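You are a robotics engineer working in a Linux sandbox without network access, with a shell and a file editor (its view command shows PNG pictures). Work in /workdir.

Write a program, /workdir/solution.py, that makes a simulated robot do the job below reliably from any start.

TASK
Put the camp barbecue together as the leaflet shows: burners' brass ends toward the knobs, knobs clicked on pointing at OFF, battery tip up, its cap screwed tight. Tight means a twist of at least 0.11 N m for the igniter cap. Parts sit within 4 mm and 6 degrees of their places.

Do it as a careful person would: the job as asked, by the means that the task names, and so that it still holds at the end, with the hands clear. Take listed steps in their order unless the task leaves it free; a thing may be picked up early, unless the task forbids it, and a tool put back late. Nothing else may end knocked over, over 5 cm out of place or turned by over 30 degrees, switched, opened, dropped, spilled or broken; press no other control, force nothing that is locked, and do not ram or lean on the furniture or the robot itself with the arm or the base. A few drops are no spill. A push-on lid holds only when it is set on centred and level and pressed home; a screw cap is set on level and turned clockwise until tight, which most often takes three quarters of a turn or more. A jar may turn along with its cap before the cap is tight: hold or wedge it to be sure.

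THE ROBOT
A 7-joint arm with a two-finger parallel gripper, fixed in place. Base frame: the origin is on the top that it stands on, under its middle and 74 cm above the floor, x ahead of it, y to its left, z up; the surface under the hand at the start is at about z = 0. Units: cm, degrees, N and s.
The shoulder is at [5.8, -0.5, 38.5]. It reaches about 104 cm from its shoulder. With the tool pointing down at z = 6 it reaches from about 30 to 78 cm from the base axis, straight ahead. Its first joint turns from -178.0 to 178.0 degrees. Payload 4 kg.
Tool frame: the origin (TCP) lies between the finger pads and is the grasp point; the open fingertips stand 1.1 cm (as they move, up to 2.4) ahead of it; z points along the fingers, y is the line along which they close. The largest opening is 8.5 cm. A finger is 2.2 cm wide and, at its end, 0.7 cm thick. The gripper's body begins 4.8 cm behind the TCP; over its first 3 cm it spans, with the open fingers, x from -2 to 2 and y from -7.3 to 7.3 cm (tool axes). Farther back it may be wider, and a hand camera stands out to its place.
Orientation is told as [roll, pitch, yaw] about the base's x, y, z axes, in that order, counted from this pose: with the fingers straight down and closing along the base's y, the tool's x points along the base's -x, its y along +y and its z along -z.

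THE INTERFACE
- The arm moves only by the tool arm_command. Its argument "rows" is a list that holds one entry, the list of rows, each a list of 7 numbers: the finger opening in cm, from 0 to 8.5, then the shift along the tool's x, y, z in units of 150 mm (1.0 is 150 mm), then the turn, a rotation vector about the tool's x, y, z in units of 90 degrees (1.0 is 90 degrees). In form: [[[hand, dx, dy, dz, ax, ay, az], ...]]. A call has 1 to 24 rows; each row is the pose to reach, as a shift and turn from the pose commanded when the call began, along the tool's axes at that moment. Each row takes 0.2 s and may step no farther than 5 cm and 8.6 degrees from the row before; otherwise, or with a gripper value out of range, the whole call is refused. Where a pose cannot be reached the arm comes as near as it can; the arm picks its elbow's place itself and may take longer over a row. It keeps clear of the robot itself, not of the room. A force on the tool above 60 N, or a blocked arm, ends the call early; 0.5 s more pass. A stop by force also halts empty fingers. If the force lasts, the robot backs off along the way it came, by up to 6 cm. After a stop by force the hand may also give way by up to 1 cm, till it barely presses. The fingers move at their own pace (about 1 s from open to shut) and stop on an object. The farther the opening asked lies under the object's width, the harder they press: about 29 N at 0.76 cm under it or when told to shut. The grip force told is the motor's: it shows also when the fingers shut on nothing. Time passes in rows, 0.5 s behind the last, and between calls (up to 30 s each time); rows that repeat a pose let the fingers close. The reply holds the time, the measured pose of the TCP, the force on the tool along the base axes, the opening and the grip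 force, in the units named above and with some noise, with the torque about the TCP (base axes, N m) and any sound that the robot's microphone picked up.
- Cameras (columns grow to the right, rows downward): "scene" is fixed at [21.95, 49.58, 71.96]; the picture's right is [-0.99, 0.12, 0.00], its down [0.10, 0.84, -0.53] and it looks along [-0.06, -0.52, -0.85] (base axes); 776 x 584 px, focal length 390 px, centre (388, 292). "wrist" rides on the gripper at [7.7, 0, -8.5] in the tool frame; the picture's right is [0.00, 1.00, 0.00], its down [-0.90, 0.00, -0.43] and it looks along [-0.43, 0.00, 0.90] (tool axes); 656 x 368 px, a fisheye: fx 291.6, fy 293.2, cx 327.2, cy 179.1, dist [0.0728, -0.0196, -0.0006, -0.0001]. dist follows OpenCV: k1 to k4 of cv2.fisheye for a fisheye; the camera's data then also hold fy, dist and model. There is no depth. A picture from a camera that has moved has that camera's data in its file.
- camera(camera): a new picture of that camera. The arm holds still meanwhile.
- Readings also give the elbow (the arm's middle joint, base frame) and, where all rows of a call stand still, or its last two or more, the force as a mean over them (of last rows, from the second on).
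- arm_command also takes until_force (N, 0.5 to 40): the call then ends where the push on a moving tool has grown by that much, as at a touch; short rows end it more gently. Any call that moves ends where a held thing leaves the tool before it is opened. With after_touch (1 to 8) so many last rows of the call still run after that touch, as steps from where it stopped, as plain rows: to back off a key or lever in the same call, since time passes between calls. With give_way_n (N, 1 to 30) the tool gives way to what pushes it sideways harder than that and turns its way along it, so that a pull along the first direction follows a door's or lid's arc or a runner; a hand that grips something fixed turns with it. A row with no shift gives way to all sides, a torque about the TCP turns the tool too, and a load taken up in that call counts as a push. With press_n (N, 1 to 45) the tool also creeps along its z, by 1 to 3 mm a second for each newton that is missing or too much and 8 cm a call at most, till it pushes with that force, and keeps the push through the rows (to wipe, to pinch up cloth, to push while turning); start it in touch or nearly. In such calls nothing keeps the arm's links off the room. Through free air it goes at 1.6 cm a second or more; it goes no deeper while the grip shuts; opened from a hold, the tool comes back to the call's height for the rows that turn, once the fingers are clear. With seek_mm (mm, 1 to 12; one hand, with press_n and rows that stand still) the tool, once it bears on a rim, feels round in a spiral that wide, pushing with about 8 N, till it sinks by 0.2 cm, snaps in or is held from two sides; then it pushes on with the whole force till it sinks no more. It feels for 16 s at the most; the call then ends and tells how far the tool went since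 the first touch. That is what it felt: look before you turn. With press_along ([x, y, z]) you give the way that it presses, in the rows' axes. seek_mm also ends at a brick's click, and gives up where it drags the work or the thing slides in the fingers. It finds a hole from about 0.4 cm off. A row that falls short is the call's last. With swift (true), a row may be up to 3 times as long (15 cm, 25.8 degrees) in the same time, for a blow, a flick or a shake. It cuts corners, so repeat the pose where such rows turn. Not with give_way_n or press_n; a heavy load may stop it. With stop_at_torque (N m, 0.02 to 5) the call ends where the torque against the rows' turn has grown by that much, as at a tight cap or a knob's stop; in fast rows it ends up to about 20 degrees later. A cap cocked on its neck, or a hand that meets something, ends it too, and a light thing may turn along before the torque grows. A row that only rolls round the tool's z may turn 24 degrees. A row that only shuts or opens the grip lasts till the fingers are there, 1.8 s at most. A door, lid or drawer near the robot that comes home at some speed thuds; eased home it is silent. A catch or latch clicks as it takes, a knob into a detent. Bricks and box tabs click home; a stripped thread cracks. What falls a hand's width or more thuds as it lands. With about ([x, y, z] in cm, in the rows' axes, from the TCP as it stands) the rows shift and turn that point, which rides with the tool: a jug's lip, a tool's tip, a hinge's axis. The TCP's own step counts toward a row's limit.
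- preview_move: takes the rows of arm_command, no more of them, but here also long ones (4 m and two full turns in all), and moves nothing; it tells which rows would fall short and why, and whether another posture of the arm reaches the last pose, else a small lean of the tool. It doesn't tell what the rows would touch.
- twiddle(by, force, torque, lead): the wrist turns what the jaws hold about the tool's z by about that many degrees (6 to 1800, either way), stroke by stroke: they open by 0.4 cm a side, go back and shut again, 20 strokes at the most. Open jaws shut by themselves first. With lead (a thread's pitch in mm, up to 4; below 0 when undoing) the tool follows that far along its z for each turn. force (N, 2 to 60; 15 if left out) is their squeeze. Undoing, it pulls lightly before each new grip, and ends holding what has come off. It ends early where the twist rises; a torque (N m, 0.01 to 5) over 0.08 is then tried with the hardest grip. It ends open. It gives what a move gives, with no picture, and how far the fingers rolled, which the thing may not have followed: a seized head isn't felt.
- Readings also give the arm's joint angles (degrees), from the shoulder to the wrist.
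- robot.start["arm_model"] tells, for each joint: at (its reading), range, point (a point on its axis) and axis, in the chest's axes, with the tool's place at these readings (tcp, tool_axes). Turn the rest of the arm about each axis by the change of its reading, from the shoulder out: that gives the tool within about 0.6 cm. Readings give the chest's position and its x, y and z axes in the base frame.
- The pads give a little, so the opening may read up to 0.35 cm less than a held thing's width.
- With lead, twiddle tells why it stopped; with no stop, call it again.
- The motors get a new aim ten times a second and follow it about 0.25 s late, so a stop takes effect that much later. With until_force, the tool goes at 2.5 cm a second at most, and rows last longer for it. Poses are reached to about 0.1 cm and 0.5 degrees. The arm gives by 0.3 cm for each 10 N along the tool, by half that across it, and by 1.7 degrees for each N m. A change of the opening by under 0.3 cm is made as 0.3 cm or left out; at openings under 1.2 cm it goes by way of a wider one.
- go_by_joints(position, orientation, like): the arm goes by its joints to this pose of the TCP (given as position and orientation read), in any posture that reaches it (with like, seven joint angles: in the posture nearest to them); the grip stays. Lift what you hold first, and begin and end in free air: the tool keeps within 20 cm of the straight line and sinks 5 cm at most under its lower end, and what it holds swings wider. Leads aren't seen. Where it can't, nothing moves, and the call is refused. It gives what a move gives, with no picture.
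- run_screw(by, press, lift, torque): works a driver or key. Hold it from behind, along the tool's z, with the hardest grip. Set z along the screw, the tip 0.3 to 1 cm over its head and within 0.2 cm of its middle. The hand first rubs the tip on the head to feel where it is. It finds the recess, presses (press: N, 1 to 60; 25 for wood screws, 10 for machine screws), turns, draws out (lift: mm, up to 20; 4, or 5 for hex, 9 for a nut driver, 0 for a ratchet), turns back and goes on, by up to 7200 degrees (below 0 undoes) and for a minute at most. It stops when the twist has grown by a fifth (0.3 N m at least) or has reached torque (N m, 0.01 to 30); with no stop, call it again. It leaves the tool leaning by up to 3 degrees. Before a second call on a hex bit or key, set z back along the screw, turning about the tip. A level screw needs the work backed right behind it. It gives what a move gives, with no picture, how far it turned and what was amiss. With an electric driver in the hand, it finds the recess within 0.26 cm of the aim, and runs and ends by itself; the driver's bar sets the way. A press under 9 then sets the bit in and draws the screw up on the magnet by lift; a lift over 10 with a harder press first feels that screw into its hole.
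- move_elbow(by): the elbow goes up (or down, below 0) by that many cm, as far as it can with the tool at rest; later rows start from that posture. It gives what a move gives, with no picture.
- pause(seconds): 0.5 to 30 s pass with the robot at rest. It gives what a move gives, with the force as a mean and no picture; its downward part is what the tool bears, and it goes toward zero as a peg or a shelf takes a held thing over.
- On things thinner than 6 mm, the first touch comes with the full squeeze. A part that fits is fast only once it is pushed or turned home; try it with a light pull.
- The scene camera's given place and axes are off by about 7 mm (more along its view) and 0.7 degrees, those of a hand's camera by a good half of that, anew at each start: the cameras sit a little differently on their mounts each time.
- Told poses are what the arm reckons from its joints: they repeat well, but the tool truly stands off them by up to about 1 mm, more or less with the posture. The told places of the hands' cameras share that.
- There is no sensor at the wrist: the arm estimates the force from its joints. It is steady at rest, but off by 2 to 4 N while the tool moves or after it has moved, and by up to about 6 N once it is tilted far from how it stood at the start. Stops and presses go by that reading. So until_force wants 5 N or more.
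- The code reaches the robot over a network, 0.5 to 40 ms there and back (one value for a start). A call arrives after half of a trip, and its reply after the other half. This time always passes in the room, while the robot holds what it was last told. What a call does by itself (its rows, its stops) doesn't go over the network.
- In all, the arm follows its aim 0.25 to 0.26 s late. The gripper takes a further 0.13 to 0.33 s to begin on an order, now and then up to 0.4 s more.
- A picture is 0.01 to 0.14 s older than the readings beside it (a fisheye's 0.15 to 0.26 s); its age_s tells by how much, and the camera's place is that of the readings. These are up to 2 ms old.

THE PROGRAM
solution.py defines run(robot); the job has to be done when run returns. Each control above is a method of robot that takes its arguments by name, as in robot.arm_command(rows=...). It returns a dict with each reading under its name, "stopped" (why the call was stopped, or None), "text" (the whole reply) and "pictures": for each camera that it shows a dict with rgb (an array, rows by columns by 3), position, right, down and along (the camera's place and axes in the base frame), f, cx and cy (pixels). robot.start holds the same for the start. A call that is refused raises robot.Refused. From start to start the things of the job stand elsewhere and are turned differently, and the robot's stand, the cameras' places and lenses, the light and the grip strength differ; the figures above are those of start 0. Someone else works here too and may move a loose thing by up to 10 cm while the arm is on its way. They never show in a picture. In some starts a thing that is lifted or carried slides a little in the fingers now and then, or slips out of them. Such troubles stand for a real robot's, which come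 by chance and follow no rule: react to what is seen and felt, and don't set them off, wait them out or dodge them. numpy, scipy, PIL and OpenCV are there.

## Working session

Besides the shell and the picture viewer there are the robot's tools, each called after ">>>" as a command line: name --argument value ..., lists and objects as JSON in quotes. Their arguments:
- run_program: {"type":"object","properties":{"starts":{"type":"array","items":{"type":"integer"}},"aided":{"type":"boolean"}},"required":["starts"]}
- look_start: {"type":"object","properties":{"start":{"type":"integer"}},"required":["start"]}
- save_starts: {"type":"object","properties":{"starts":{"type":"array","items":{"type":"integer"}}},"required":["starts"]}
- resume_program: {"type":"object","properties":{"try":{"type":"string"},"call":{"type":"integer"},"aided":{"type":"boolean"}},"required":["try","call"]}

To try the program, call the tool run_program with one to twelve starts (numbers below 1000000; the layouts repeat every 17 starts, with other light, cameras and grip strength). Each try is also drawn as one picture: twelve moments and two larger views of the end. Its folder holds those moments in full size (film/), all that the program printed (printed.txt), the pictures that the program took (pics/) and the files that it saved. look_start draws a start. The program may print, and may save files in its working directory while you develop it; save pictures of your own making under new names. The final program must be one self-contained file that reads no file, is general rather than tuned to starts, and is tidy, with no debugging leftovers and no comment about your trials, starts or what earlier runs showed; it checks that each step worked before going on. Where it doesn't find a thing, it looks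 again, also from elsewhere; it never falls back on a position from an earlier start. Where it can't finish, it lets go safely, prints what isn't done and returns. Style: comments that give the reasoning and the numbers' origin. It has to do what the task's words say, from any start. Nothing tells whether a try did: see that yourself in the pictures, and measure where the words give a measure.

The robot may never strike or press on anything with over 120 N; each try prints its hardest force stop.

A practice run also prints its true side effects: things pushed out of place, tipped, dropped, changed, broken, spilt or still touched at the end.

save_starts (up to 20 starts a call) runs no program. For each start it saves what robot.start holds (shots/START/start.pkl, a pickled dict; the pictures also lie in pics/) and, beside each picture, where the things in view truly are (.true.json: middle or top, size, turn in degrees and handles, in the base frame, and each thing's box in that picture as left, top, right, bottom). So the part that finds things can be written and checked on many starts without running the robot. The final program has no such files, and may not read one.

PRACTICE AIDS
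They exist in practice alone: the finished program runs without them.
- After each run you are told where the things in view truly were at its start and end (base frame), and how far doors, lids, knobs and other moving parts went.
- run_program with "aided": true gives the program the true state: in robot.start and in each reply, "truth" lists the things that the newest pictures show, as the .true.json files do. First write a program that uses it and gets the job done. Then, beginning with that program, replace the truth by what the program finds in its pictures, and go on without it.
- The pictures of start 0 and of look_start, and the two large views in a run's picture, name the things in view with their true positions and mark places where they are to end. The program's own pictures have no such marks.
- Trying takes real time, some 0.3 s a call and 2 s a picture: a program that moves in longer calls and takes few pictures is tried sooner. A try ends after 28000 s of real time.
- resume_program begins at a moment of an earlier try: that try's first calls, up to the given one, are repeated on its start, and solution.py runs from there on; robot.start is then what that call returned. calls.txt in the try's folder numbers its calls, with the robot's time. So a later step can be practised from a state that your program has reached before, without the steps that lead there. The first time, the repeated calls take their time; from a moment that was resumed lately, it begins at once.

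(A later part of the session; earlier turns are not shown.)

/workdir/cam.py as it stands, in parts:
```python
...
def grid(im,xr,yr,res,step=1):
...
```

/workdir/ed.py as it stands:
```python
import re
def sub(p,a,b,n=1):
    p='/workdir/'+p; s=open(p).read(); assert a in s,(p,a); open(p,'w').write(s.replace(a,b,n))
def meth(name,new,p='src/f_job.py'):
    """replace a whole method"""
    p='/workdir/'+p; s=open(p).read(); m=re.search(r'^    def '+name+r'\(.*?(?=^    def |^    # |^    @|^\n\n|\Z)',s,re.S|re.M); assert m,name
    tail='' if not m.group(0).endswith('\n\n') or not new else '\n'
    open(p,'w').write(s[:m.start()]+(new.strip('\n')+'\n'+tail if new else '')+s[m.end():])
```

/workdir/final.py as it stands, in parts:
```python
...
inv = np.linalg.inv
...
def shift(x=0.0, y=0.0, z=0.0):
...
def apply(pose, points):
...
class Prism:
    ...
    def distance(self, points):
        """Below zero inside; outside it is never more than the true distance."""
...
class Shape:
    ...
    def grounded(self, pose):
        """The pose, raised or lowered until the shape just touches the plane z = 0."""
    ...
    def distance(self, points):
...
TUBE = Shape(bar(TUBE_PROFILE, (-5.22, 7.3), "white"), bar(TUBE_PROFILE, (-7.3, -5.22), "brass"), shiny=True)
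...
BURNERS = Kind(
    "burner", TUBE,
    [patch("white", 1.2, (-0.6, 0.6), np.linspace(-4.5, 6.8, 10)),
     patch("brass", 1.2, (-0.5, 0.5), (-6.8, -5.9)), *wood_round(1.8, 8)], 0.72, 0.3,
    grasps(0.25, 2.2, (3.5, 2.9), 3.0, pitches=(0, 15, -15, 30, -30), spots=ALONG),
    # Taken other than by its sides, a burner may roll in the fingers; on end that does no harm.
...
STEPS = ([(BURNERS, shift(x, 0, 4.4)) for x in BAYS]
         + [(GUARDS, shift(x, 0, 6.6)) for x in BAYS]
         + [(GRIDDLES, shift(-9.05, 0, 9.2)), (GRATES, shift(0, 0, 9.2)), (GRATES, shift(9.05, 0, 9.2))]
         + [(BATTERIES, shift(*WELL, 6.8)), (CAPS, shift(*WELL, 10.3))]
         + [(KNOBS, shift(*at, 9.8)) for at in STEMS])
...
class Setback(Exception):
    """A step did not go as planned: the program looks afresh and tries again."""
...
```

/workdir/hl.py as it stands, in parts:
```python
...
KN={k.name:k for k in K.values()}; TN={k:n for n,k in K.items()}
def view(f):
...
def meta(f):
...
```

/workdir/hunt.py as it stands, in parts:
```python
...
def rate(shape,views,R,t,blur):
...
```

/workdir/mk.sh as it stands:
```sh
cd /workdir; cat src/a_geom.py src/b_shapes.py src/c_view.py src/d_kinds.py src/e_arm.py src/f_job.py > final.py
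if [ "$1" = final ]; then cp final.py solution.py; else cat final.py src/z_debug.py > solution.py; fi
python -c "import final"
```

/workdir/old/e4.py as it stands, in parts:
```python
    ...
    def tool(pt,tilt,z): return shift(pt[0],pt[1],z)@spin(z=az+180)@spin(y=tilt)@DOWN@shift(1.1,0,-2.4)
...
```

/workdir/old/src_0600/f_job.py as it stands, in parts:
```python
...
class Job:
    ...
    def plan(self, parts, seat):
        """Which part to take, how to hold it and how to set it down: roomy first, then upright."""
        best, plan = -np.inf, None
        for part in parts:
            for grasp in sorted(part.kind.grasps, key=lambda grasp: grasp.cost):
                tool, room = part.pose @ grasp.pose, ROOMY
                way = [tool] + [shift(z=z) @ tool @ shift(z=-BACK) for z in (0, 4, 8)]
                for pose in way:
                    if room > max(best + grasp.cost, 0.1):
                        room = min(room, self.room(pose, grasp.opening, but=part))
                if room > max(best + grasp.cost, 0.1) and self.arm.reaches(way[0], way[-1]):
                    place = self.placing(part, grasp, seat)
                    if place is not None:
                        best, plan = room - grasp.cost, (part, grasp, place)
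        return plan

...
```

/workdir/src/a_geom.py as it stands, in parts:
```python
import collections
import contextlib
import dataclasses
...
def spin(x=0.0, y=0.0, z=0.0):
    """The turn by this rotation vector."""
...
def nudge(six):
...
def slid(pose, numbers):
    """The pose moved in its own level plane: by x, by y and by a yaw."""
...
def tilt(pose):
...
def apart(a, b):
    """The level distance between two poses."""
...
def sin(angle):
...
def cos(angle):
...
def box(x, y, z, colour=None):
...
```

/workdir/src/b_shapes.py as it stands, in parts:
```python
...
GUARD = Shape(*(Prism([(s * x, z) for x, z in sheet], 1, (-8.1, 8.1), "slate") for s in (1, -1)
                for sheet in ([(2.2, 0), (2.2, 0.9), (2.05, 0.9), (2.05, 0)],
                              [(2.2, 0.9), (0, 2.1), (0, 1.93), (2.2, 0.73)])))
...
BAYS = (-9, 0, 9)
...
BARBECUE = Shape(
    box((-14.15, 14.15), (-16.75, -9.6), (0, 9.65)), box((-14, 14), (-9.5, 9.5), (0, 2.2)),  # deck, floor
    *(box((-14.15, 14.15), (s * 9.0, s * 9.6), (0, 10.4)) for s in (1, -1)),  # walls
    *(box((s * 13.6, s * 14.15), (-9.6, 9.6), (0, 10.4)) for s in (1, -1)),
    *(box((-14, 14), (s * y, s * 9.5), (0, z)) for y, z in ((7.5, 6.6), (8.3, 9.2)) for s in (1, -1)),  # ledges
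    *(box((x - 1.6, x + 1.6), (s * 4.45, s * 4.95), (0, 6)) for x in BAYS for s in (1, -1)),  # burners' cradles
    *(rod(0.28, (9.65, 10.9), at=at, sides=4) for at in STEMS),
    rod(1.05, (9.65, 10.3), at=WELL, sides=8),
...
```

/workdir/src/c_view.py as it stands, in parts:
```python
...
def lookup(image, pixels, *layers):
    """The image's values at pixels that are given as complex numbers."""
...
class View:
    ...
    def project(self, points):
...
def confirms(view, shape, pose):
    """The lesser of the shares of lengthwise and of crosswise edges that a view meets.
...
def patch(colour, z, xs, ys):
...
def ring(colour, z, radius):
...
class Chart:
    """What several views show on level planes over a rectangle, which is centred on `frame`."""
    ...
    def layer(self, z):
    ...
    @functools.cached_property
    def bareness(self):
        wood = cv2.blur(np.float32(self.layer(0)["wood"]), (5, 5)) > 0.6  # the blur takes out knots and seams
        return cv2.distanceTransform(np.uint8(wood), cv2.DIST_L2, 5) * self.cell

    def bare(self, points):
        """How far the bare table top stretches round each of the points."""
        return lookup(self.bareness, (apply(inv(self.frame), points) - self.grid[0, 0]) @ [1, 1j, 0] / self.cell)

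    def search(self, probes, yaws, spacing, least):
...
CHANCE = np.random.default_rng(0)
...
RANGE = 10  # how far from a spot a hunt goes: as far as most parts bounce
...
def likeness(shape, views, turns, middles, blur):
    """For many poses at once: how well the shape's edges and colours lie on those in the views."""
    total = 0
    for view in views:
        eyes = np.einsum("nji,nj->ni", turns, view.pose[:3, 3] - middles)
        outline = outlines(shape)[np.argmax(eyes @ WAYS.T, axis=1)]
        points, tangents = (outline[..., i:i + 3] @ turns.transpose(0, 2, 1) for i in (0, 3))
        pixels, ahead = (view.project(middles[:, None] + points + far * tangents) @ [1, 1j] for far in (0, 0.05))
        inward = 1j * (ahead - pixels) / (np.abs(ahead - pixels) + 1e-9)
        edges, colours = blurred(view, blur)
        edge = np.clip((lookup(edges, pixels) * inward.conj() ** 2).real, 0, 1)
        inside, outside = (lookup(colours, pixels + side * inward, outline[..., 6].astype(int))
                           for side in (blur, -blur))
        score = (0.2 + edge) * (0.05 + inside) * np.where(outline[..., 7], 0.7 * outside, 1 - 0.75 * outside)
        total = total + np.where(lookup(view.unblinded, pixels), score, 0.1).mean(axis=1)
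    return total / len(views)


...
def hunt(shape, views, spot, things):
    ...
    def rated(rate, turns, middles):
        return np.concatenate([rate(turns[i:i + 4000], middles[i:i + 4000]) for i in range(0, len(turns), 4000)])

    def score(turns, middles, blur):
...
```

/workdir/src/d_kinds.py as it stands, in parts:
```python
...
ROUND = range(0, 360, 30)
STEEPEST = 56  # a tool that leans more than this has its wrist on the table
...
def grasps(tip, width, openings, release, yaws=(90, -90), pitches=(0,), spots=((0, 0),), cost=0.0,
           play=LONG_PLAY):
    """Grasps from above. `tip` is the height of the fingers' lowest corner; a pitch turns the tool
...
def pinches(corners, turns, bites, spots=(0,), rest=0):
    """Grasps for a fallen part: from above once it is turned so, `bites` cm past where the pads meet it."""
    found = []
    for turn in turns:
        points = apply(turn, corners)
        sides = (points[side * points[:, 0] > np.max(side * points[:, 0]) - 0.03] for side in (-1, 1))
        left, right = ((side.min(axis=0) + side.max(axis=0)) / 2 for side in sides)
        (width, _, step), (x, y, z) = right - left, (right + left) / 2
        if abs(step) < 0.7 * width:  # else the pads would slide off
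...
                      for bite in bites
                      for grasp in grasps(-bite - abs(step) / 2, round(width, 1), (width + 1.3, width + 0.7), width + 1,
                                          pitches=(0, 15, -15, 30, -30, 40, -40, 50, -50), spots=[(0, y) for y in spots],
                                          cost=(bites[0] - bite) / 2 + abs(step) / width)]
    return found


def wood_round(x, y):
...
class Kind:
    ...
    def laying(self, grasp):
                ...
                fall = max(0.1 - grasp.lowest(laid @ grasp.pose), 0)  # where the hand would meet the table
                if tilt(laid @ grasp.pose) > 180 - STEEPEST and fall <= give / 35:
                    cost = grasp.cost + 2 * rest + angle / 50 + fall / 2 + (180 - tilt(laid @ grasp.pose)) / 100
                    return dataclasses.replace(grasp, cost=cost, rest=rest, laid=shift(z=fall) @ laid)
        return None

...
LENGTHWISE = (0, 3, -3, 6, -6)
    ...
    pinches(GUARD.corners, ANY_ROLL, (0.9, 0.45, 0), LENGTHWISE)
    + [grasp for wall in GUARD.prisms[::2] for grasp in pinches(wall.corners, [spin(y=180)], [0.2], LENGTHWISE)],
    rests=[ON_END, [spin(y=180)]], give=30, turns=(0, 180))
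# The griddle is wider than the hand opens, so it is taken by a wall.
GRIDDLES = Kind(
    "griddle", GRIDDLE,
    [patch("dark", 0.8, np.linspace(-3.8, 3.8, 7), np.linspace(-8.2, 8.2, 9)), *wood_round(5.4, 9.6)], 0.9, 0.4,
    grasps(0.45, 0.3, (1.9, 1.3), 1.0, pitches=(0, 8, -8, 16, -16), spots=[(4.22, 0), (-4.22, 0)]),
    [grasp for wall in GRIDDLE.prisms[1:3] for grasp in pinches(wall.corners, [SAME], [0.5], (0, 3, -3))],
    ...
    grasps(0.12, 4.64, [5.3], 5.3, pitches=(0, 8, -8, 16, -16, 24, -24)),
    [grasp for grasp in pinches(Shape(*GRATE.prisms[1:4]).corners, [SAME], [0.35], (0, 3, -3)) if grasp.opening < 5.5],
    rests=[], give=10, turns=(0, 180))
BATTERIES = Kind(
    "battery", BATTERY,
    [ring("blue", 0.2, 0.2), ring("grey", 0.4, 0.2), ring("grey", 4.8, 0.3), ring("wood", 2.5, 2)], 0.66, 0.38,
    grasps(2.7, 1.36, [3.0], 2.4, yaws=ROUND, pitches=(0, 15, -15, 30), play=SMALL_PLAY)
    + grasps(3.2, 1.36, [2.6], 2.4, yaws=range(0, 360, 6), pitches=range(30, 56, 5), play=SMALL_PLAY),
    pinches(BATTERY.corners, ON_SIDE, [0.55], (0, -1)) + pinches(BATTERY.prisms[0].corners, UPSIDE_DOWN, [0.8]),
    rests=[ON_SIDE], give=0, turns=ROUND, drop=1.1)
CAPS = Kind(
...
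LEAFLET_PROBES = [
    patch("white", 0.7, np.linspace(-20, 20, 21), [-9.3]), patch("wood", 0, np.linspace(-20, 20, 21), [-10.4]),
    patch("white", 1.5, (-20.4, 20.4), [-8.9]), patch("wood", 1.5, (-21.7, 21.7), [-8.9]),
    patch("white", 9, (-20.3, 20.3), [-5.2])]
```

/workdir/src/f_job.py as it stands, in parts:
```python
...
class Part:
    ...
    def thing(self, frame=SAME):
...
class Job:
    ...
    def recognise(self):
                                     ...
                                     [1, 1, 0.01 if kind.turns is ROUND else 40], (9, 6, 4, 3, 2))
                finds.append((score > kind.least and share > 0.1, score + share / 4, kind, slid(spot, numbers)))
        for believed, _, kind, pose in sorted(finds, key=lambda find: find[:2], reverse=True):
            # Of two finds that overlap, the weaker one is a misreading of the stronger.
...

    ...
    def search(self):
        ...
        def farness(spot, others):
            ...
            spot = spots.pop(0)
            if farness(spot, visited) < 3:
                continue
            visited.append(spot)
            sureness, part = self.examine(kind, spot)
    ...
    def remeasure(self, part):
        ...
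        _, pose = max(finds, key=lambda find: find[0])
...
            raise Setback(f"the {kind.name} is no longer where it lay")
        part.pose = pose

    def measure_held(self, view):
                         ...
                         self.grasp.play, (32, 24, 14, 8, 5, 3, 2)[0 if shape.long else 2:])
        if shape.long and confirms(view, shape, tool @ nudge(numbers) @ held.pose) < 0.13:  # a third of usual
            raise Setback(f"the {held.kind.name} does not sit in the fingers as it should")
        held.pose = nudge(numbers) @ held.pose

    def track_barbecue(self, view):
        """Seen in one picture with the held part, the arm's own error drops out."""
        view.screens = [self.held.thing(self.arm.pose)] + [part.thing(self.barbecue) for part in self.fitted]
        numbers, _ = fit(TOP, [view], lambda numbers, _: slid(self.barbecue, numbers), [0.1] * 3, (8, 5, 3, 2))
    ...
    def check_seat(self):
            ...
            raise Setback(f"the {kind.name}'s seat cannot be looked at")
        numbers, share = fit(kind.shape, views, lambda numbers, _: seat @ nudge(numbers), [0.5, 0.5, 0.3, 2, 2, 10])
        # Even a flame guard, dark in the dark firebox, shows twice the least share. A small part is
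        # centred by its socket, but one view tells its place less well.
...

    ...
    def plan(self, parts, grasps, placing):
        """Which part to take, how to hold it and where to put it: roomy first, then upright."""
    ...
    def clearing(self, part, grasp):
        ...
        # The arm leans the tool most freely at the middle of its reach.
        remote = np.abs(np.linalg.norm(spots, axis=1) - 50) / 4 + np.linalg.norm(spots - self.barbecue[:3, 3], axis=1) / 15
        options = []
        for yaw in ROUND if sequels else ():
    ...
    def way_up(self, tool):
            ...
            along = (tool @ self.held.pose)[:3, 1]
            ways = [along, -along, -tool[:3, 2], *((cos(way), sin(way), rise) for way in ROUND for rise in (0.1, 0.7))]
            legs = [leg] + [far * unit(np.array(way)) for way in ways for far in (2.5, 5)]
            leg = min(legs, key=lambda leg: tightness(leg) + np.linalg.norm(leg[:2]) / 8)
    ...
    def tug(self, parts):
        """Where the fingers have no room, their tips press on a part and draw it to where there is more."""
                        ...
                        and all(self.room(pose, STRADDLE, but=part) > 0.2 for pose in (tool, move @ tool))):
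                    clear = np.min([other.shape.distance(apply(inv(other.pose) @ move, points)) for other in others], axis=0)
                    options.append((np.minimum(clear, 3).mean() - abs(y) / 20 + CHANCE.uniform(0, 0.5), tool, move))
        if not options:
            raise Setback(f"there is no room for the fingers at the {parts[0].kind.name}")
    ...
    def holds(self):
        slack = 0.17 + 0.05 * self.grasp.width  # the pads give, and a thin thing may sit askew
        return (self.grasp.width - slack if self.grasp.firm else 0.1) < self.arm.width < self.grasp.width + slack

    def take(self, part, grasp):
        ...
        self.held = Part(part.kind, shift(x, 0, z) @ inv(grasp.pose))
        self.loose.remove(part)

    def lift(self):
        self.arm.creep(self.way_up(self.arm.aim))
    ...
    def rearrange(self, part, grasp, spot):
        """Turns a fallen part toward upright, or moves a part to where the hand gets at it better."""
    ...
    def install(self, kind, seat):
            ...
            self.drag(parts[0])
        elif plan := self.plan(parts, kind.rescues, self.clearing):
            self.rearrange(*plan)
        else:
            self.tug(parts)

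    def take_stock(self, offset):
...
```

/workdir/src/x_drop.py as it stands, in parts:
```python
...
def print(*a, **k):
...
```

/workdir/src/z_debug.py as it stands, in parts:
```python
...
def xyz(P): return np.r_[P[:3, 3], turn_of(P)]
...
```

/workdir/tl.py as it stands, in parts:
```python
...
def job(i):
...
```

```bash
cd /workdir; for s in 147 148; do echo == $s; grep -E "DROP|HUNT|ONEND|SETBACK|RESULT|  plan|rearrange|tug|  take #|thud" runs/037_start$s/log.txt | cut -c1-190 | awk '/RESULT 1/{f=1} f' | head -70; done
```

```text
== 147
RESULT 1 burner True 118
  plan #256 t448 cpu0.0 None
  plan #256 t448 cpu11.7 ('burner', array([ 26.4, -15.4,  -0.2]), 'w2.2 at[-0.  0.] yaw-90 pitch180 lean1 rest2 cost4.0 room0.8', array([ -6.8,  31.2, -14. ]))
  take #265 t477 cpu0.1 2.21 23.3
  HUNT #290 v56 n4 burner at [-7. 31.  1.] sure 0.50 [-6.6 31.2  0.6] tilt 179 | true off 0.3 tilt 180 
  rearrange #290 t527 cpu5.5
  plan #290 t527 cpu0.0 None
  plan #290 t527 cpu19.1 ('burner', array([-6.6, 31.2, -0.1]), 'w2.2 at[-0.  0.] yaw90 pitch180 lean1 rest2 cost4.0 room0.8', array([ -6.8,  31.2, -14. ]))
  take #299 t565 cpu0.0 2.21 22.5
  HUNT #323 v60 n4 burner at [-7. 31.  1.] sure 0.50 [-6.7 31.3  0.6] tilt 179 | true off 0.3 tilt 180 
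  rearrange #323 t610 cpu5.6
  plan #323 t610 cpu0.0 None
  plan #323 t610 cpu21.6 ('burner', array([-6.7, 31.3,  0. ]), 'w2.2 at[-0.  3.] yaw-90 pitch180 lean1 rest2 cost4.2 room0.8', array([ -6.8,  31.2, -14. ]))
  take #333 t655 cpu0.1 2.21 22.9
  HUNT #356 v64 n4 burner at [-7. 31.  1.] sure 0.50 [-6.6 31.2  0.6] tilt 179 None
  rearrange #356 t695 cpu5.7
  plan #356 t695 cpu0.0 None
  plan #356 t695 cpu20.1 ('burner', array([-6.6, 31.2,  0. ]), 'w2.2 at[-0. -3.] yaw-90 pitch180 lean1 rest2 cost4.2 room0.8', array([ -6.8,  31.2, -14. ]))
  take #367 t740 cpu0.1 2.21 22.1
  HUNT #390 v68 n4 burner at [-7. 31.  1.] sure 0.48 [-6.6 31.2  0.6] tilt 179 | true off 0.2 tilt 180 
  rearrange #390 t781 cpu6.2
  plan #390 t781 cpu0.0 None
  plan #390 t781 cpu20.1 ('burner', array([-6.6, 31.2, -0.3]), 'w2.2 at[-0.  3.] yaw90 pitch180 lean1 rest2 cost4.2 room0.8', array([ -6.8,  31.2, -14. ]))
  take #398 t820 cpu0.0 2.21 22.8
  HUNT #422 v72 n4 burner at [-7. 31.  1.] sure 0.50 [-6.6 31.2  0.6] tilt 178 | true off 0.2 tilt 180 
  rearrange #422 t865 cpu5.3
  plan #422 t865 cpu0.0 None
  plan #422 t865 cpu19.7 ('burner', array([-6.6, 31.2, -0.1]), 'w2.2 at[-0. -3.] yaw90 pitch180 lean2 rest2 cost4.2 room0.8', array([ -6.8,  31.2, -14. ]))
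  take #431 t904 cpu0.0 2.21 23.0
  HUNT #455 v76 n4 burner at [-7. 31.  1.] sure 0.50 [-6.7 31.2  0.6] tilt 179 None
  rearrange #455 t947 cpu5.2
  plan #455 t947 cpu0.0 None
  plan #455 t947 cpu19.0 ('burner', array([-6.7, 31.2, -0.3]), 'w2.2 at[-0.  0.] yaw-90 pitch180 lean1 rest2 cost4.0 room0.8', array([ -6.8,  31.2, -14. ]))
  take #465 t989 cpu0.1 2.21 22.8
  HUNT #487 v80 n4 burner at [-7. 31.  1.] sure 0.49 [-6.7 31.1  0.5] tilt 179 | true off 0.3 tilt 180 
  rearrange #487 t1024 cpu5.2
  plan #487 t1024 cpu0.0 None
  plan #487 t1024 cpu20.7 ('burner', array([-6.7, 31.1, -0. ]), 'w2.2 at[-0.  6.] yaw-90 pitch180 lean1 rest2 cost4.3 room0.8', array([ -6.8,  31.2, -14. ]))
  take #496 t1067 cpu0.1 2.21 22.8
  HUNT #520 v84 n4 burner at [-7. 31.  1.] sure 0.50 [-6.7 31.1  0.5] tilt 180 | true off 0.3 tilt 180 
  rearrange #520 t1108 cpu5.4
RESULT 2 burner False 264
== 148
RESULT 1 burner True 121
  plan #288 t501 cpu0.0 None
  plan #288 t501 cpu1.9 ('burner', array([ 25.6, -12.2, -93.9]), 'w2.0 at[-1.6  0.9] yaw90 pitch67 lean55 rest1 cost3.0 room0.8', array([ 28.9, -22.3, 103.4]))
!! SETBACK take 298 the fingers did not close on the burner [29.45 20.78  3.68] 0.0 [ 26. -14.   4.]
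  HUNT #355 v72 n4 burner at [ 27. -13.   1.] sure 0.57 [ 26.9 -13.    0.8] tilt 180 | true off 0.1 tilt 180 
  plan #355 t620 cpu0.0 None
  plan #355 t620 cpu0.3 ('burner', array([ 26.9, -12.9,  -0.2]), 'w2.2 at[-0.   1.1] yaw-90 pitch130 lean50 rest1 cost2.9 room0.8', array([ 19. , -22.3, 103.4]))
  take #364 t642 cpu0.1 2.2 30.8
  ONEND #390 v76 share 0.61 [-0.   0.  -0.1  0.   0.8  0. ] | true off 0.0 tilt 90 yaw 1
  rearrange #390 t689 cpu3.2
  plan #390 t689 cpu0.0 None
  plan #390 t689 cpu0.3 ('burner', array([ 18.1, -22.5,  79.6]), 'w2.2 at[0.  0.9] yaw90 pitch40 lean50 rest0 cost0.8 room0.8', array([ 19. , -22.3, -76.6]))
  take #401 t714 cpu0.1 2.2 30.7
  HUNT #425 v80 n4 burner at [ 19. -22.   1.] sure 0.50 [ 19.  -22.2   0.8] tilt 0 | true off 0.0 tilt 0 
  rearrange #425 t760 cpu5.8
  plan #425 t760 cpu0.2 ('burner', array([ 19. , -22.2, -76.3]), 'w2.2 at[0. 0.] yaw90 pitch0 lean0 rest0 cost0.0 room0.8', array([ 9. ,  0. ,  4.5,  0. , -6. ,  0. ]))
  take #435 t780 cpu0.2 2.2 30.6
DROP 2 burner [ 14.4 -17.8  13.4] 437
       438 arm_command {} [40.47, 15.31, 16.07] 4.72 thud, thud  
!! SETBACK install 438 dropped on purpose [40.47 15.31 16.07] 4.72 [ 14. -18.  16.]
  HUNT #495 v96 n4 burner at [ 14. -18.   8.] sure 0.07 [  7.8 -36.6  20.3] tilt 144 | true off 40.4 tilt 0 [0.  0.  5.2]
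  HUNT #509 v100 n4 burner at [-11. -31.   1.] sure 0.07 [ -6.3 -38.7  14.4] tilt 57 | true off 40.0 tilt 0 [-9.1  0.1  5.2]
  HUNT #525 v104 n4 burner at [ 70. -32.   1.] sure 0.21 [ 78.8 -20.4   0.6] tilt 96 | true off 81.5 tilt 0 [0.  0.  5.2]
  HUNT #540 v108 n4 burner at [ 79. -20.   1.] sure 0.27 [78.8 -9.7  1.1] tilt 101 | true off 79.5 tilt 0 [0.  0.  5.2]
  HUNT #556 v112 n4 burner at [ 79. -10.   1.] sure 0.22 [79.3 -1.3  0.7] tilt 97 | true off 79.5 tilt 0 [0.  0.  5.2]
  HUNT #574 v116 n4 burner at [79. -1.  1.] sure 0.19 [79.9  8.1  0.3] tilt 152 | true off 80.5 tilt 0 [0.  0.  5.2]
  HUNT #597 v121 n4 burner at [  4. -27.   8.] sure 0.05 [  0.6 -37.3  14.6] tilt 164 | true off 38.5 tilt 0 [0.  0.  5.2]
  HUNT #614 v125 n4 burner at [ 18. -31.   8.] sure 0.07 [ 17.4 -42.   18.4] tilt 96 | true off 47.4 tilt 0 [0.  0.  5.2]
  HUNT #630 v129 n4 burner at [ 28. -22.   8.] sure 0.17 [ 37.5 -18.5   2.3] tilt 168 | true off 41.9 tilt 0 [0.  0.  5.2]
  HUNT #644 v133 n4 burner at [25. -8.  8.] sure 0.25 [ 37.5 -16.9   2.1] tilt 175 | true off 41.3 tilt 0 [0.  0.  5.2]
  HUNT #659 v137 n4 burner at [ 38. -17.   2.] sure 0.11 [ 57.2 -12.1  11.8] tilt 115 | true off 58.8 tilt 0 [0.  0.  5.2]
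  HUNT #674 v141 n4 burner at [11. -4.  8.] sure 0.13 [15.4 -3.4  8.4] tilt 114 | true off 16.1 tilt 0 [0.  0.  5.2]
  HUNT #689 v145 n4 burner at [  1. -14.   8.] sure 0.06 [ -8.2 -25.5  20.5] tilt 129 | true off 29.8 tilt 0 [-9.1  0.1  5.2]
!! SETBACK install 689 no burner is to be seen [41.83  4.91 22.45] 8.52 [  6. -11.  22.]
  HUNT #742 v160 n4 burner at [ 14. -18.   8.] sure 0.06 [  8.6 -28.2  23.3] tilt 47 | true off 34.7 tilt 0 [0.  0.  5.2]
  HUNT #757 v164 n4 burner at [ -9. -31.   1.] sure 0.07 [-12.2 -40.3  16.7] tilt 108 | true off 42.2 tilt 0 [-9.1  0.1  5.2]
  HUNT #771 v168 n4 burner at [ 57. -31.   1.] sure 0.04 [ 58.1 -20.4  17.1] tilt 131 | true off 62.7 tilt 0 [0.  0.  5.2]
  HUNT #787 v172 n4 burner at [ 70. -32.   1.] sure 0.17 [ 78.9 -24.8   0. ] tilt 127 | true off 82.8 tilt 0 [0.  0.  5.2]
  HUNT #805 v176 n4 burner at [  4. -27.   8.] sure 0.06 [  2.1 -37.   15.9] tilt 117 | true off 38.6 tilt 0 [0.  0.  5.2]
  HUNT #821 v180 n4 burner at [ 18. -31.   8.] sure 0.07 [ 15.1 -41.5  18.9] tilt 93 | true off 46.2 tilt 0 [0.  0.  5.2]
  HUNT #836 v184 n4 burner at [ 28. -22.   8.] sure 0.06 [ 25.3 -33.8  20.6] tilt 100 | true off 44.9 tilt 0 [0.  0.  5.2]
  HUNT #851 v188 n4 burner at [25. -8.  8.] sure 0.25 [ 37.6 -16.9   1.9] tilt 177 | true off 41.3 tilt 0 [0.  0.  5.2]
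  HUNT #866 v192 n4 burner at [ 38. -17.   2.] sure 0.12 [ 62.4 -13.3  11.8] tilt 35 | true off 64.2 tilt 0 [0.  0.  5.2]
  HUNT #885 v196 n4 burner at [11. -4.  8.] sure 0.06 [25.  -4.9 16. ] tilt 132 | true off 27.7 tilt 0 [0.  0.  5.2]
  HUNT #901 v200 n4 burner at [  1. -14.   8.] sure 0.06 [  0.3 -26.7  16.4] tilt 92 | true off 29.0 tilt 0 [0.  0.  5.2]
!! SETBACK install 901 no burner is to be seen [41.74  4.75 22.44] 8.52 [  6. -11.  22.]
  HUNT #956 v215 n4 burner at [ 14. -18.   8.] sure 0.06 [ 10.1 -28.   23.6] tilt 100 | true off 35.0 tilt 0 [0.  0.  5.2]
  HUNT #971 v219 n4 burner at [-12. -31.   1.] sure 0.13 [-20.7 -31.1   4.4] tilt 117 | true off 33.3 tilt 0 [-9.1  0.1  5.2]
  HUNT #986 v223 n4 burner at [ 68. -31.   1.] sure 0.23 [ 78.8 -20.3   0.7] tilt 106 | true off 81.5 tilt 0 [0.  0.  5.2]
  HUNT #1001 v227 n4 burner at [ 79. -20.   1.] sure 0.21 [ 79.2 -14.8   0.5] tilt 147 | true off 80.7 tilt 0 [0.  0.  5.2]
  HUNT #1019 v231 n4 burner at [  4. -27.   8.] sure 0.07 [  1.2 -39.7  17.4] tilt 78 | true off 41.6 tilt 0 [0.  0.  5.2]
  HUNT #1035 v235 n4 burner at [ 18. -31.   8.] sure 0.08 [ 15.5 -41.7  19.1] tilt 80 | true off 46.7 tilt 0 [0.  0.  5.2]
  HUNT #1050 v239 n4 burner at [ 28. -22.   8.] sure 0.14 [ 37.2 -18.7   3.5] tilt 150 | true off 41.7 tilt 0 [0.  0.  5.2]
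  HUNT #1065 v243 n4 burner at [25. -8.  8.] sure 0.22 [ 37.6 -17.9   1.9] tilt 168 | true off 41.8 tilt 0 [0.  0.  5.2]
  HUNT #1080 v247 n4 burner at [ 38. -18.   2.] sure 0.07 [58.1 -6.5 17.5] tilt 56 | true off 59.7 tilt 0 [0.  0.  5.2]
  HUNT #1096 v251 n4 burner at [11. -4.  8.] sure 0.09 [15.7  3.1  8.4] tilt 103 | true off 16.3 tilt 0 [0.  0.  5.2]
  HUNT #1112 v255 n4 burner at [  1. -14.   8.] sure 0.06 [ -0.7 -26.4  17.1] tilt 82 | true off 29.0 tilt 0 [0.  0.  5.2]
!! SETBACK install 1112 no burner is to be seen [41.68  4.25 22.42] 8.52 [  6. -11.  22.]
  HUNT #1166 v270 n4 burner at [ 14. -18.   8.] sure 0.08 [ 12.9 -32.4  27.5] tilt 30 | true off 41.5 tilt 0 [0.  0.  5.2]
  HUNT #1181 v274 n4 burner at [ 70. -30.   1.] sure 0.25 [ 78.6 -23.3   0.8] tilt 104 | true off 82.1 tilt 0 [0.  0.  5.2]
  HUNT #1195 v278 n4 burner at [ 79. -23.   1.] sure 0.26 [ 79.  -11.    0.9] tilt 105 | true off 79.8 tilt 0 [0.  0.  5.2]
  HUNT #1212 v282 n4 burner at [ 79. -11.   1.] sure 0.28 [79.2 -2.8  0.8] tilt 101 | true off 79.4 tilt 0 [0.  0.  5.2]
  HUNT #1230 v286 n4 burner at [79. -3.  1.] sure 0.22 [79.6  6.1  0.6] tilt 103 | true off 79.9 tilt 0 [0.  0.  5.2]
  HUNT #1249 v290 n4 burner at [80.  6.  1.] sure 0.26 [79.6 10.8  0.9] tilt 107 | true off 80.5 tilt 0 [0.  0.  5.2]
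  HUNT #1263 v293 n3 burner at [80. 11.  1.] sure 0.23 [80.  18.2  0.3] tilt 155 | true off 82.2 tilt 0 [0.  0.  5.2]
  HUNT #1281 v297 n4 burner at [80. 18.  0.] sure 0.22 [79.9 16.4  0.5] tilt 150 | true off 81.7 tilt 0 [0.  0.  5.2]
  HUNT #1303 v302 n4 burner at [  4. -27.   8.] sure 0.06 [  3.9 -39.   18.2] tilt 101 | true off 41.3 tilt 0 [0.  0.  5.2]
  HUNT #1319 v306 n4 burner at [ 18. -31.   8.] sure 0.07 [ 17.9 -42.3  17.6] tilt 89 | true off 47.6 tilt 0 [0.  0.  5.2]
  HUNT #1335 v310 n4 burner at [ 28. -22.   8.] sure 0.15 [ 37.3 -18.6   3.2] tilt 152 | true off 41.7 tilt 0 [0.  0.  5.2]
  HUNT #1350 v314 n4 burner at [25. -8.  8.] sure 0.27 [ 37.6 -16.9   2. ] tilt 178 | true off 41.3 tilt 0 [0.  0.  5.2]
```

```bash
cd /workdir; export OMP_NUM_THREADS=1 OPENBLAS_NUM_THREADS=1; python - <<'E'
from ed import *
sub('src/c_view.py','''    def bareness(self):
        wood = cv2.blur(np.float32(self.layer(0)["wood"]), (5, 5)) > 0.6  # the blur takes out knots and seams
        return cv2.distanceTransform(np.uint8(wood), cv2.DIST_L2, 5) * self.cell

    def bare(self, points):
        """How far the bare table top stretches round each of the points."""
        return lookup(self.bareness, (apply(inv(self.frame), points) - self.grid[0, 0]) @ [1, 1j, 0] / self.cell)
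''','''    def wood(self):
        return cv2.blur(np.float32(self.layer(0)["wood"]), (5, 5)) > 0.6  # blurred for knots and seams

    def wipe(self, thing):
        """Takes a thing off the chart, with its shadow."""
        self.wood |= thing.shape.distance(apply(inv(thing.pose) @ self.frame @ shift(z=1), self.grid)) < 1.5

    def bare(self, points):
        """How far the bare table top stretches round each of the points."""
        cells = (apply(inv(self.frame), points) - self.grid[0, 0]) @ [1, 1j, 0] / self.cell
        return lookup(cv2.distanceTransform(np.uint8(self.wood), cv2.DIST_L2, 5), cells) * self.cell
''')
sub('src/f_job.py','''        elif plan := self.plan(parts, kind.rescues, self.clearing):
            self.rearrange(*plan)
        else:
            self.tug(parts)
''','''        else:
            for part in parts:
                self.chart.wipe(part.thing())
            if plan := self.plan(parts, kind.rescues, self.clearing):
                self.rearrange(*plan)
            else:
                self.tug(parts)
''')
sub('src/f_job.py','''            if farness(spot, visited) < 3:
                continue
''','''            if farness(spot, visited) < 3 or (lost and farness(spot, lost) > 3 * RANGE):
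                continue
''')
E
sh mk.sh; cat > tmp/cl.py <<'E'
import sys; sys.path.insert(0,'/workdir')
from hl import *
R='runs/037_start147/'
h=meta(sorted(glob.glob(R+'hunt*'))[-9]); print(h['k'],apply(inv(h['B']),h['P'][:3,3]))
fs=[f for f in sorted(glob.glob(R+'v*survey*')) if int(f.split('/v')[1][:3])<h['k']][-7:]
j=job(147); j.barbecue=h['B']; V=[view(f) for f in fs]
for v in V: v.blinds+=v.screens
j.chart=Chart(V, j.barbecue @ shift(3, -6), (85, 42), 0.33)
j.fitted=[Part(k,s) for k,s in STEPS[:h['fitted']]]; j.loose=[Part(KN[n],p) for n,p in h['loose']]
p=Part(BURNERS,TUBE.grounded(h['P'])); j.loose.append(p)
a=j.chart.wood.copy()
for w in (0,1):
    if w: j.chart.wipe(p.thing())
    t=time.time(); r=j.plan([p],BURNERS.rescues,j.clearing); print(r and (r[1].rest,r[1].cost,xyz(inv(j.barbecue)@r[2])),time.time()-t)
cv2.imwrite('tmp/v.png',cv2.resize(np.uint8(a[::-1]*128+j.chart.wood[::-1]*127),None,fx=2,fy=2))
E
python tmp/cl.py
```

```text
49 [ 26.42 -15.38   1.39]
(2, np.float64(4.0), array([ -6.76,  31.2 ,   0.  ,   0.  ,   0.  , -13.97])) 16.96146011352539
(1, np.float64(2.9000000000000004), array([ 28.88, -20.28,   0.  ,   0.  ,   0.  , 106.03])) 0.40582847595214844
```

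View /workdir/tmp/v.png

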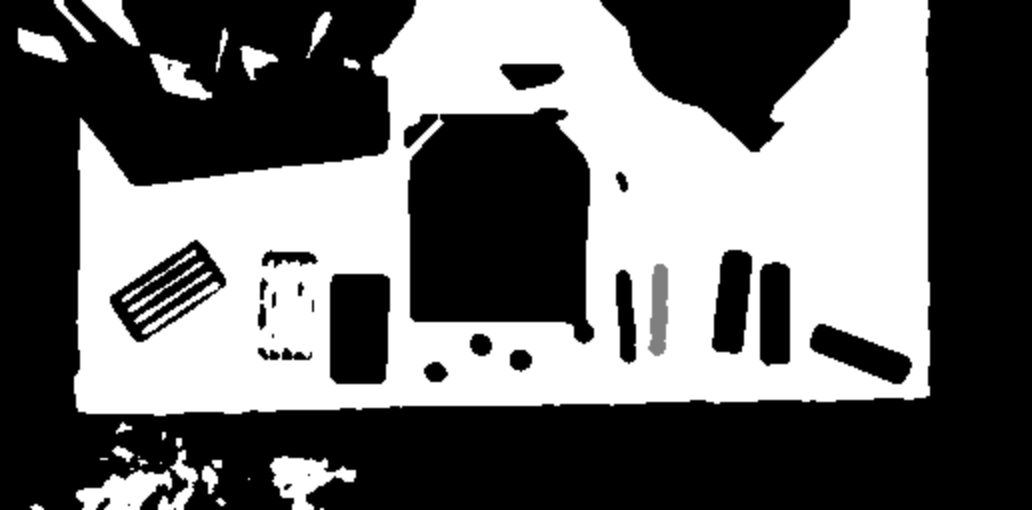

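```bash
cd /workdir; export OMP_NUM_THREADS=1 OPENBLAS_NUM_THREADS=1; python - <<'E'
from ed import *
sub('src/c_view.py','''        return cv2.blur(np.float32(self.layer(0)["wood"]), (5, 5)) > 0.6  # blurred for knots and seams
''','''        """A mask of the bare table top, without its knots and seams, and without spots on the ground."""
        wood = cv2.blur(np.float32(self.layer(0)["wood"]), (5, 5)) > 0.6
        _, labels = cv2.connectedComponents(np.uint8(wood))
        return wood & (np.bincount(labels.ravel())[labels] * self.cell ** 2 > 20 * 20)
''')
sub('src/f_job.py','''        self.loose.remove(part)
''','''        self.loose.remove(part)
        self.chart.wipe(part.thing())
''')
E
sh mk.sh; python tmp/cl.py; sed -n 85,140p sim.py; cat sb.sh
```

```text
49 [ 26.42 -15.38   1.39]
(2, np.float64(4.0), array([ -6.76,  31.2 ,   0.  ,   0.  ,   0.  , -13.97])) 16.42415714263916
(1, np.float64(2.9000000000000004), array([ 28.88, -20.28,   0.  ,   0.  ,   0.  , 106.03])) 0.4109208583831787
            why=s.run(goal,r[0],max(.2,far/2.5) if until_force else .2,until_force and (lambda:np.linalg.norm(s.F-F0)>until_force))
            if why: break
        s.run(s.goal,s.opening,.5 if why else .15)
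        return s.reply(why)
    def in_seat(s,kind,seat,tol=.4,ang=6):
        return any(p.kind is kind and near(inv(s.B@seat@spin(z=t))@p.pose,tol,ang) for p in s.parts() for t in kind.turns)
class FakeChart(Chart):
    def __init__(c,job):
        Chart.__init__(c,[],job.barbecue@shift(3,-6),(85,42),.33); pts=apply(c.frame,c.grid)+[0,0,.5]; wood=apply(inv(job.barbecue),pts)[...,1]>-31
        for p in job.robot.parts(): wood&=p.kind.shape.distance(apply(inv(p.pose),pts))>.5
        for sh,P in job.furniture():
            if sh.radius<60: wood&=sh.distance(apply(inv(P),pts))>3
        y=apply(inv(job.barbecue),pts); wood&=(y[...,1]<12)&(y[...,0]>-68)&(y[...,0]<72)&~((abs(y[...,0])<20)&(y[...,1]>-20))
        c.layers[0]={'wood':wood}
class SimJob(Job):
    def __init__(s,sim,step):
        Job.__init__(s,sim); s.leaflet=sim.j0.leaflet; s.barbecue=sim.B; s.fitted=list(sim.j0.fitted); s.loose=[Part(p.kind,p.pose) for p in sim.j0.loose]; s.astray=False; s.chart=FakeChart(s); s.notes=[]
    def noisy(s,p,l,a): 
        r=s.robot.rng; return p.pose@about(p.kind.shape.middle,nudge(np.r_[r.normal(0,l,3),r.normal(0,a*.6),r.normal(0,a*(3 if p.kind is BURNERS else 1.3)),r.normal(0,a*.6)]))
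    def look(s): s.arm.rest(); return None
    def look_down(s,pose,lowest=0): return []
    def measure_barbecue(s): s.arm.grip(WIDEST); s.travel(s.arm.leaned(s.barbecue@shift(0,-3,30)@spin(z=-90)@DOWN,0),OVERHEAD)
    def survey(s,offset): s.chart=FakeChart(s); s.leads=[]; s.loose=[]; s.seen=False
    def search(s):
        s.arm.rest(1); s.loose=[]; s.lost=[]; seats=[Part(p.kind,s.barbecue@p.pose) for p in s.fitted]
        for p in s.robot.parts():
            if p.middle()[2]<-1 or any(q.kind is p.kind and np.linalg.norm(q.middle()-p.middle())<1 for q in seats) or not s.wanted()[p.kind]: continue
            s.note(Part(p.kind,s.noisy(p,.1,1))) if p.kind is s.step()[0] else s.loose.append(p)
    def true(s,kind,c): return min((p for p in s.robot.parts() if p.kind is kind),key=lambda p:np.linalg.norm(p.middle()-c))
    def sym(s,P,part): return min((P@spin(z=t) for t in part.kind.turns),key=lambda Q:np.linalg.norm(turn_of(inv(Q)@part.pose)))
    def remeasure(s,part):
        s.arm.rest(); t=s.true(part.kind,part.middle())
        if apart(t.pose,part.pose)>1 or not t.upright(): raise Setback('no longer where it lay')
        part.pose=s.sym(shift(*t.pose[:2,3])@spin(z=heading(t.pose)),part)
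    def measure_held(s,view):
        if not s.holds(): raise Setback('slipped')
        h=Part(s.held.kind,s.arm.pose@s.held.pose); t=s.true(h.kind,h.middle()); P=s.sym(s.noisy(t,.03,.2),h)
        if not near(inv(P)@h.pose,2,12): raise Setback('does not sit in the fingers as it should')
        s.held.pose=inv(s.arm.pose)@P
    def track_barbecue(s,view): return s.barbecue
    def check_seat(s):
        s.arm.rest(); p=s.fitted[-1]
        if not s.robot.in_seat(p.kind,p.pose): s.fitted.pop(); s.search()
def desc(j,p):
    P=inv(j.barbecue)@p.pose; y=P[:3,1]; pitch=np.degrees(np.arcsin(y[2])); roll=np.degrees(np.arctan2(-P[2,0],P[2,2]))
    return f'{apply(P,p.kind.shape.middle).round(1)} yaw{heading(P):.0f} pitch{pitch:.0f} roll{roll:.0f}'
def case(seed,verbose=False,film=False,steps=(0,1,2,0,1,2,3,4,5,3,4,5,6,7,8)):
    rng=np.random.default_rng(seed); step=steps[seed%len(steps)]; sim=Sim(int(rng.integers(17)),step,rng); j=SimJob(sim,step); out=[]; kind,seat=STEPS[step]
    final.print=lambda *a:out.append('!'+str(a[0])[21:])
    for p,q in zip(sim.parts(),[None]*step+j.loose):
        if q and kind is GRATES and q.kind is GRATES and apart(q.pose,SAME)>80: return None
    plan,take=j.plan,j.take; state={}
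    def take2(part,grasp,*a,**k):
        out.append(f'[{desc(j,part)}] w{grasp.width:.1f} y{grasp.pose[1,3]:.0f} lean{180-tilt(part.pose@grasp.pose):.0f} rest{grasp.rest}')
        take(part,grasp,*a,**k)
        if 'first' not in state: state['first']=1; out.clear(); sim.slip_at=sim.t+rng.uniform(0,1)**.7*(9 if kind.shape.long else 6)
# batch in the stand-in: sh sb.sh from to
export OMP_NUM_THREADS=1 OPENBLAS_NUM_THREADS=1
python sim.py "list($1)[0::2]" > tmp/s0.txt 2>&1 &
python sim.py "list($1)[1::2]" > tmp/s1.txt 2>&1; wait
cat tmp/s0.txt tmp/s1.txt | sed -e 's/!the held thing left the tool/!lost/g' -e 's/!there is no room for the fingers at the [a-z]*\( guard\)\?/!noroom/g' -e 's/  */ /g' -e 's/\[ /[/g' | sort -n > tmp/s.txt
awk '{print $4}' tmp/s.txt | sort | uniq -c | tr '\n' ' '
```

```bash
cd /workdir; awk 'length>110{print FILENAME":"FNR": "length}' src/[a-f]_*.py | tr '\n' ' '; python -m pyflakes final.py 2>&1 | head; python -m pycodestyle --version; python - <<'E'
import re,collections
s=open('final.py').read()
names=re.findall(r'^\s*(?:def|class) (\w+)',s,re.M)+re.findall(r'^([A-Z_]+) =',s,re.M)+re.findall(r'self\.(\w+) =',s)
print([n for n in set(names) if len(re.findall(r'\b'+n+r'\b',s))<2])
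E
wc final.py
```

```text
src/b_shapes.py:30: 112 src/b_shapes.py:31: 112 src/c_view.py:267: 113 src/c_view.py:333: 113 src/d_kinds.py:53: 117 src/d_kinds.py:55: 120 src/d_kinds.py:56: 121 src/d_kinds.py:97: 112 src/d_kinds.py:130: 113 src/d_kinds.py:135: 112 src/d_kinds.py:145: 119 src/d_kinds.py:149: 111 src/d_kinds.py:152: 112 src/d_kinds.py:182: 111 src/f_job.py:176: 112 src/f_job.py:301: 111 src/f_job.py:315: 116 src/f_job.py:381: 123 src/f_job.py:409: 119 src/f_job.py:471: 125 src/f_job.py:472: 116 src/f_job.py:484: 113 
python3.13: No module named pyflakes
[]
 1691 11386 89868 final.py
python3.13: No module named pycodestyle
```

```bash
cd /workdir; export OMP_NUM_THREADS=1 OPENBLAS_NUM_THREADS=1; python - <<'E'
from ed import *
sub('src/a_geom.py','import collections\n','''"""Puts the camp barbecue together: burners, flame guards, griddle and grates, battery, cap, knobs.

The hand camera charts the table, and models of the parts are fitted to its pictures. Each part is
looked at again before it is taken, measured in the fingers together with the barbecue, lowered by
touch and then checked in its seat. After any setback the program looks afresh. A part that has
fallen is hunted for, turned upright on the table if need be, and fitted like any other.
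"""
import collections
''')
b='src/b_shapes.py'
sub(b,'''    box((-14.15, 14.15), (-16.75, -9.6), (0, 9.65)), box((-14, 14), (-9.5, 9.5), (0, 2.2)),  # deck, floor
''','''    box((-14.15, 14.15), (-16.75, -9.6), (0, 9.65)),  # deck
    box((-14, 14), (-9.5, 9.5), (0, 2.2)),  # floor
''')
sub(b,'''    *(box((-14, 14), (s * y, s * 9.5), (0, z)) for y, z in ((7.5, 6.6), (8.3, 9.2)) for s in (1, -1)),  # ledges
    *(box((x - 1.6, x + 1.6), (s * 4.45, s * 4.95), (0, 6)) for x in BAYS for s in (1, -1)),  # burners' cradles
''','''    *(box((-14, 14), (s * 7.5, s * 9.5), (0, 6.6)) for s in (1, -1)),  # the flame guards' ledges
    *(box((-14, 14), (s * 8.3, s * 9.5), (0, 9.2)) for s in (1, -1)),  # the grates' ledges
    *(box((x - 1.6, x + 1.6), (s * 4.45, s * 4.95), (0, 6)) for x in BAYS for s in (1, -1)),  # cradles
''')
c='src/c_view.py'
sub(c,'''        pixels, ahead = (view.project(middles[:, None] + points + far * tangents) @ [1, 1j] for far in (0, 0.05))
''','''        pixels, ahead = (view.project(middles[:, None] + points + far * tangents) @ [1, 1j]
                         for far in (0, 0.05))
''')
sub(c,'''        return np.concatenate([rate(turns[i:i + 4000], middles[i:i + 4000]) for i in range(0, len(turns), 4000)])
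''','''        batches = (slice(first, first + 4000) for first in range(0, len(turns), 4000))  # to spare memory
        return np.concatenate([rate(turns[batch], middles[batch]) for batch in batches])
''')
d='src/d_kinds.py'
sub(d,'''        if abs(step) < 0.7 * width:  # else the pads would slide off
            found += [dataclasses.replace(grasp, pose=inv(turn) @ shift(x, y, z) @ grasp.pose, firm=False, rest=rest)
                      for bite in bites
                      for grasp in grasps(-bite - abs(step) / 2, round(width, 1), (width + 1.3, width + 0.7), width + 1,
                                          pitches=(0, 15, -15, 30, -30, 40, -40, 50, -50), spots=[(0, y) for y in spots],
                                          cost=(bites[0] - bite) / 2 + abs(step) / width)]
''','''        if abs(step) >= 0.7 * width:  # the pads would slide off
            continue
        for bite in bites:
            for grasp in grasps(-bite - abs(step) / 2, round(width, 1), (width + 1.3, width + 0.7), width + 1,
                                pitches=(0, 15, -15, 30, -30, 40, -40, 50, -50),
                                spots=[(0, along) for along in spots],
                                cost=(bites[0] - bite) / 2 + abs(step) / width):
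                grasp.pose, grasp.firm, grasp.rest = inv(turn) @ shift(x, y, z) @ grasp.pose, False, rest
                found.append(grasp)
''')
sub(d,'''                if tilt(laid @ grasp.pose) > 180 - STEEPEST and fall <= give / 35:
                    cost = grasp.cost + 2 * rest + angle / 50 + fall / 2 + (180 - tilt(laid @ grasp.pose)) / 100
''','''                lean = 180 - tilt(laid @ grasp.pose)
                if lean < STEEPEST and fall <= give / 35:
                    cost = grasp.cost + 2 * rest + angle / 50 + fall / 2 + lean / 100
''')
sub(d,'''    + [grasp for wall in GUARD.prisms[::2] for grasp in pinches(wall.corners, [spin(y=180)], [0.2], LENGTHWISE)],
''','''    + [grasp for wall in GUARD.prisms[::2]
       for grasp in pinches(wall.corners, [spin(y=180)], [0.2], LENGTHWISE)],
''')
sub(d,'''np.linspace(-8.2, 8.2, 9)), *wood_round(5.4, 9.6)], 0.9, 0.4,''','''np.linspace(-8.2, 8.2, 9)),
     *wood_round(5.4, 9.6)], 0.9, 0.4,''')
sub(d,'''[0.35], (0, 3, -3)) if grasp.opening < 5.5],''','''[0.35], (0, 3, -3))
     if grasp.opening < 5.5],''')
sub(d,'''ring("grey", 0.4, 0.2), ring("grey", 4.8, 0.3), ring("wood", 2.5, 2)], 0.66, 0.38,''','''ring("grey", 0.4, 0.2), ring("grey", 4.8, 0.3),
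     ring("wood", 2.5, 2)], 0.66, 0.38,''')
sub(d,'''[0.55], (0, -1)) + pinches(''','''[0.55], (0, -1))
    + pinches(''')
sub(d,'''[-9.3]), patch("wood", 0, np''','''[-9.3]),
    patch("wood", 0, np''')
f='src/f_job.py'
sub(f,'''                finds.append((score > kind.least and share > 0.1, score + share / 4, kind, slid(spot, numbers)))
''','''                believed = score > kind.least and share > 0.1
                finds.append((believed, score + share / 4, kind, slid(spot, numbers)))
''')
sub(f,'''        if shape.long and confirms(view, shape, tool @ nudge(numbers) @ held.pose) < 0.13:  # a third of usual
            raise Setback(f"the {held.kind.name} does not sit in the fingers as it should")
        held.pose = nudge(numbers) @ held.pose
''','''        pose = nudge(numbers) @ held.pose
        if shape.long and confirms(view, shape, tool @ pose) < 0.13:  # a third of the usual share
            raise Setback(f"the {held.kind.name} does not sit in the fingers as it should")
        held.pose = pose
''')
sub(f,'''        if apart(pose, part.pose) > 1 or confirms(view, kind.shape, pose) < 0.17:  # a third of usual
''','''        if apart(pose, part.pose) > 1 or confirms(view, kind.shape, pose) < 0.17:  # it is 0.5 as a rule
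''')
sub(f,'''lambda numbers, _: seat @ nudge(numbers), [0.5, 0.5, 0.3, 2, 2, 10])''','''lambda numbers, _: seat @ nudge(numbers),
                             [0.5, 0.5, 0.3, 2, 2, 10])''')
sub(f,'''        remote = np.abs(np.linalg.norm(spots, axis=1) - 50) / 4 + np.linalg.norm(spots - self.barbecue[:3, 3], axis=1) / 15
''','''        remote = (np.abs(np.linalg.norm(spots, axis=1) - 50) / 4
                  + np.linalg.norm(spots - self.barbecue[:3, 3], axis=1) / 15)
''')
sub(f,'''            ways = [along, -along, -tool[:3, 2], *((cos(way), sin(way), rise) for way in ROUND for rise in (0.1, 0.7))]
''','''            ways = [along, -along, -tool[:3, 2]]
            ways += [(cos(way), sin(way), rise) for way in ROUND for rise in (0.1, 0.7)]
''')
sub(f,'''                    clear = np.min([other.shape.distance(apply(inv(other.pose) @ move, points)) for other in others], axis=0)
                    options.append((np.minimum(clear, 3).mean() - abs(y) / 20 + CHANCE.uniform(0, 0.5), tool, move))
''','''                    gaps = [other.shape.distance(apply(inv(other.pose) @ move, points)) for other in others]
                    merit = np.min(gaps, axis=0, initial=3).mean() - abs(y) / 20
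                    options.append((merit + CHANCE.uniform(0, 0.5), tool, move))  # another go takes another way
''')
sub(f,'''        return (self.grasp.width - slack if self.grasp.firm else 0.1) < self.arm.width < self.grasp.width + slack
''','''        least = self.grasp.width - slack if self.grasp.firm else 0.1
        return least < self.arm.width < self.grasp.width + slack
''')
E
sh mk.sh; awk 'length>110{print FILENAME":"FNR": "$0}' src/[a-f]_*.py; sed -n 395,425p src/c_view.py
```

```text
src/f_job.py:303:         numbers, _ = fit(TOP, [view], lambda numbers, _: slid(self.barbecue, numbers), [0.1] * 3, (8, 5, 3, 2))
src/f_job.py:478:                     options.append((merit + CHANCE.uniform(0, 0.5), tool, move))  # another go takes another way
```

```bash
cd /workdir; export OMP_NUM_THREADS=1 OPENBLAS_NUM_THREADS=1; python - <<'E'
from ed import *
f='src/f_job.py'
sub(f,'''lambda numbers, _: slid(self.barbecue, numbers), [0.1] * 3, (8, 5, 3, 2))''','''lambda numbers, _: slid(self.barbecue, numbers),
                         [0.1, 0.1, 0.1], (8, 5, 3, 2))''')
sub(f,'# another go takes another way','# so that tries differ')
E
sh mk.sh; cat > ck.py <<'E'
print()
E
rm ck.py; ls *.py *.sh
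```

```text
base.py
c2.py
cam.py
dev.py
dr.py
ed.py
final.py
h.py
he.py
hl.py
hr.py
hunt.py
lg.sh
lr.sh
mk.sh
ov.py
sb.sh
sim.py
solution.py
t.py
t2.py
t3.py
tl.py
tune.py
vp.py
```

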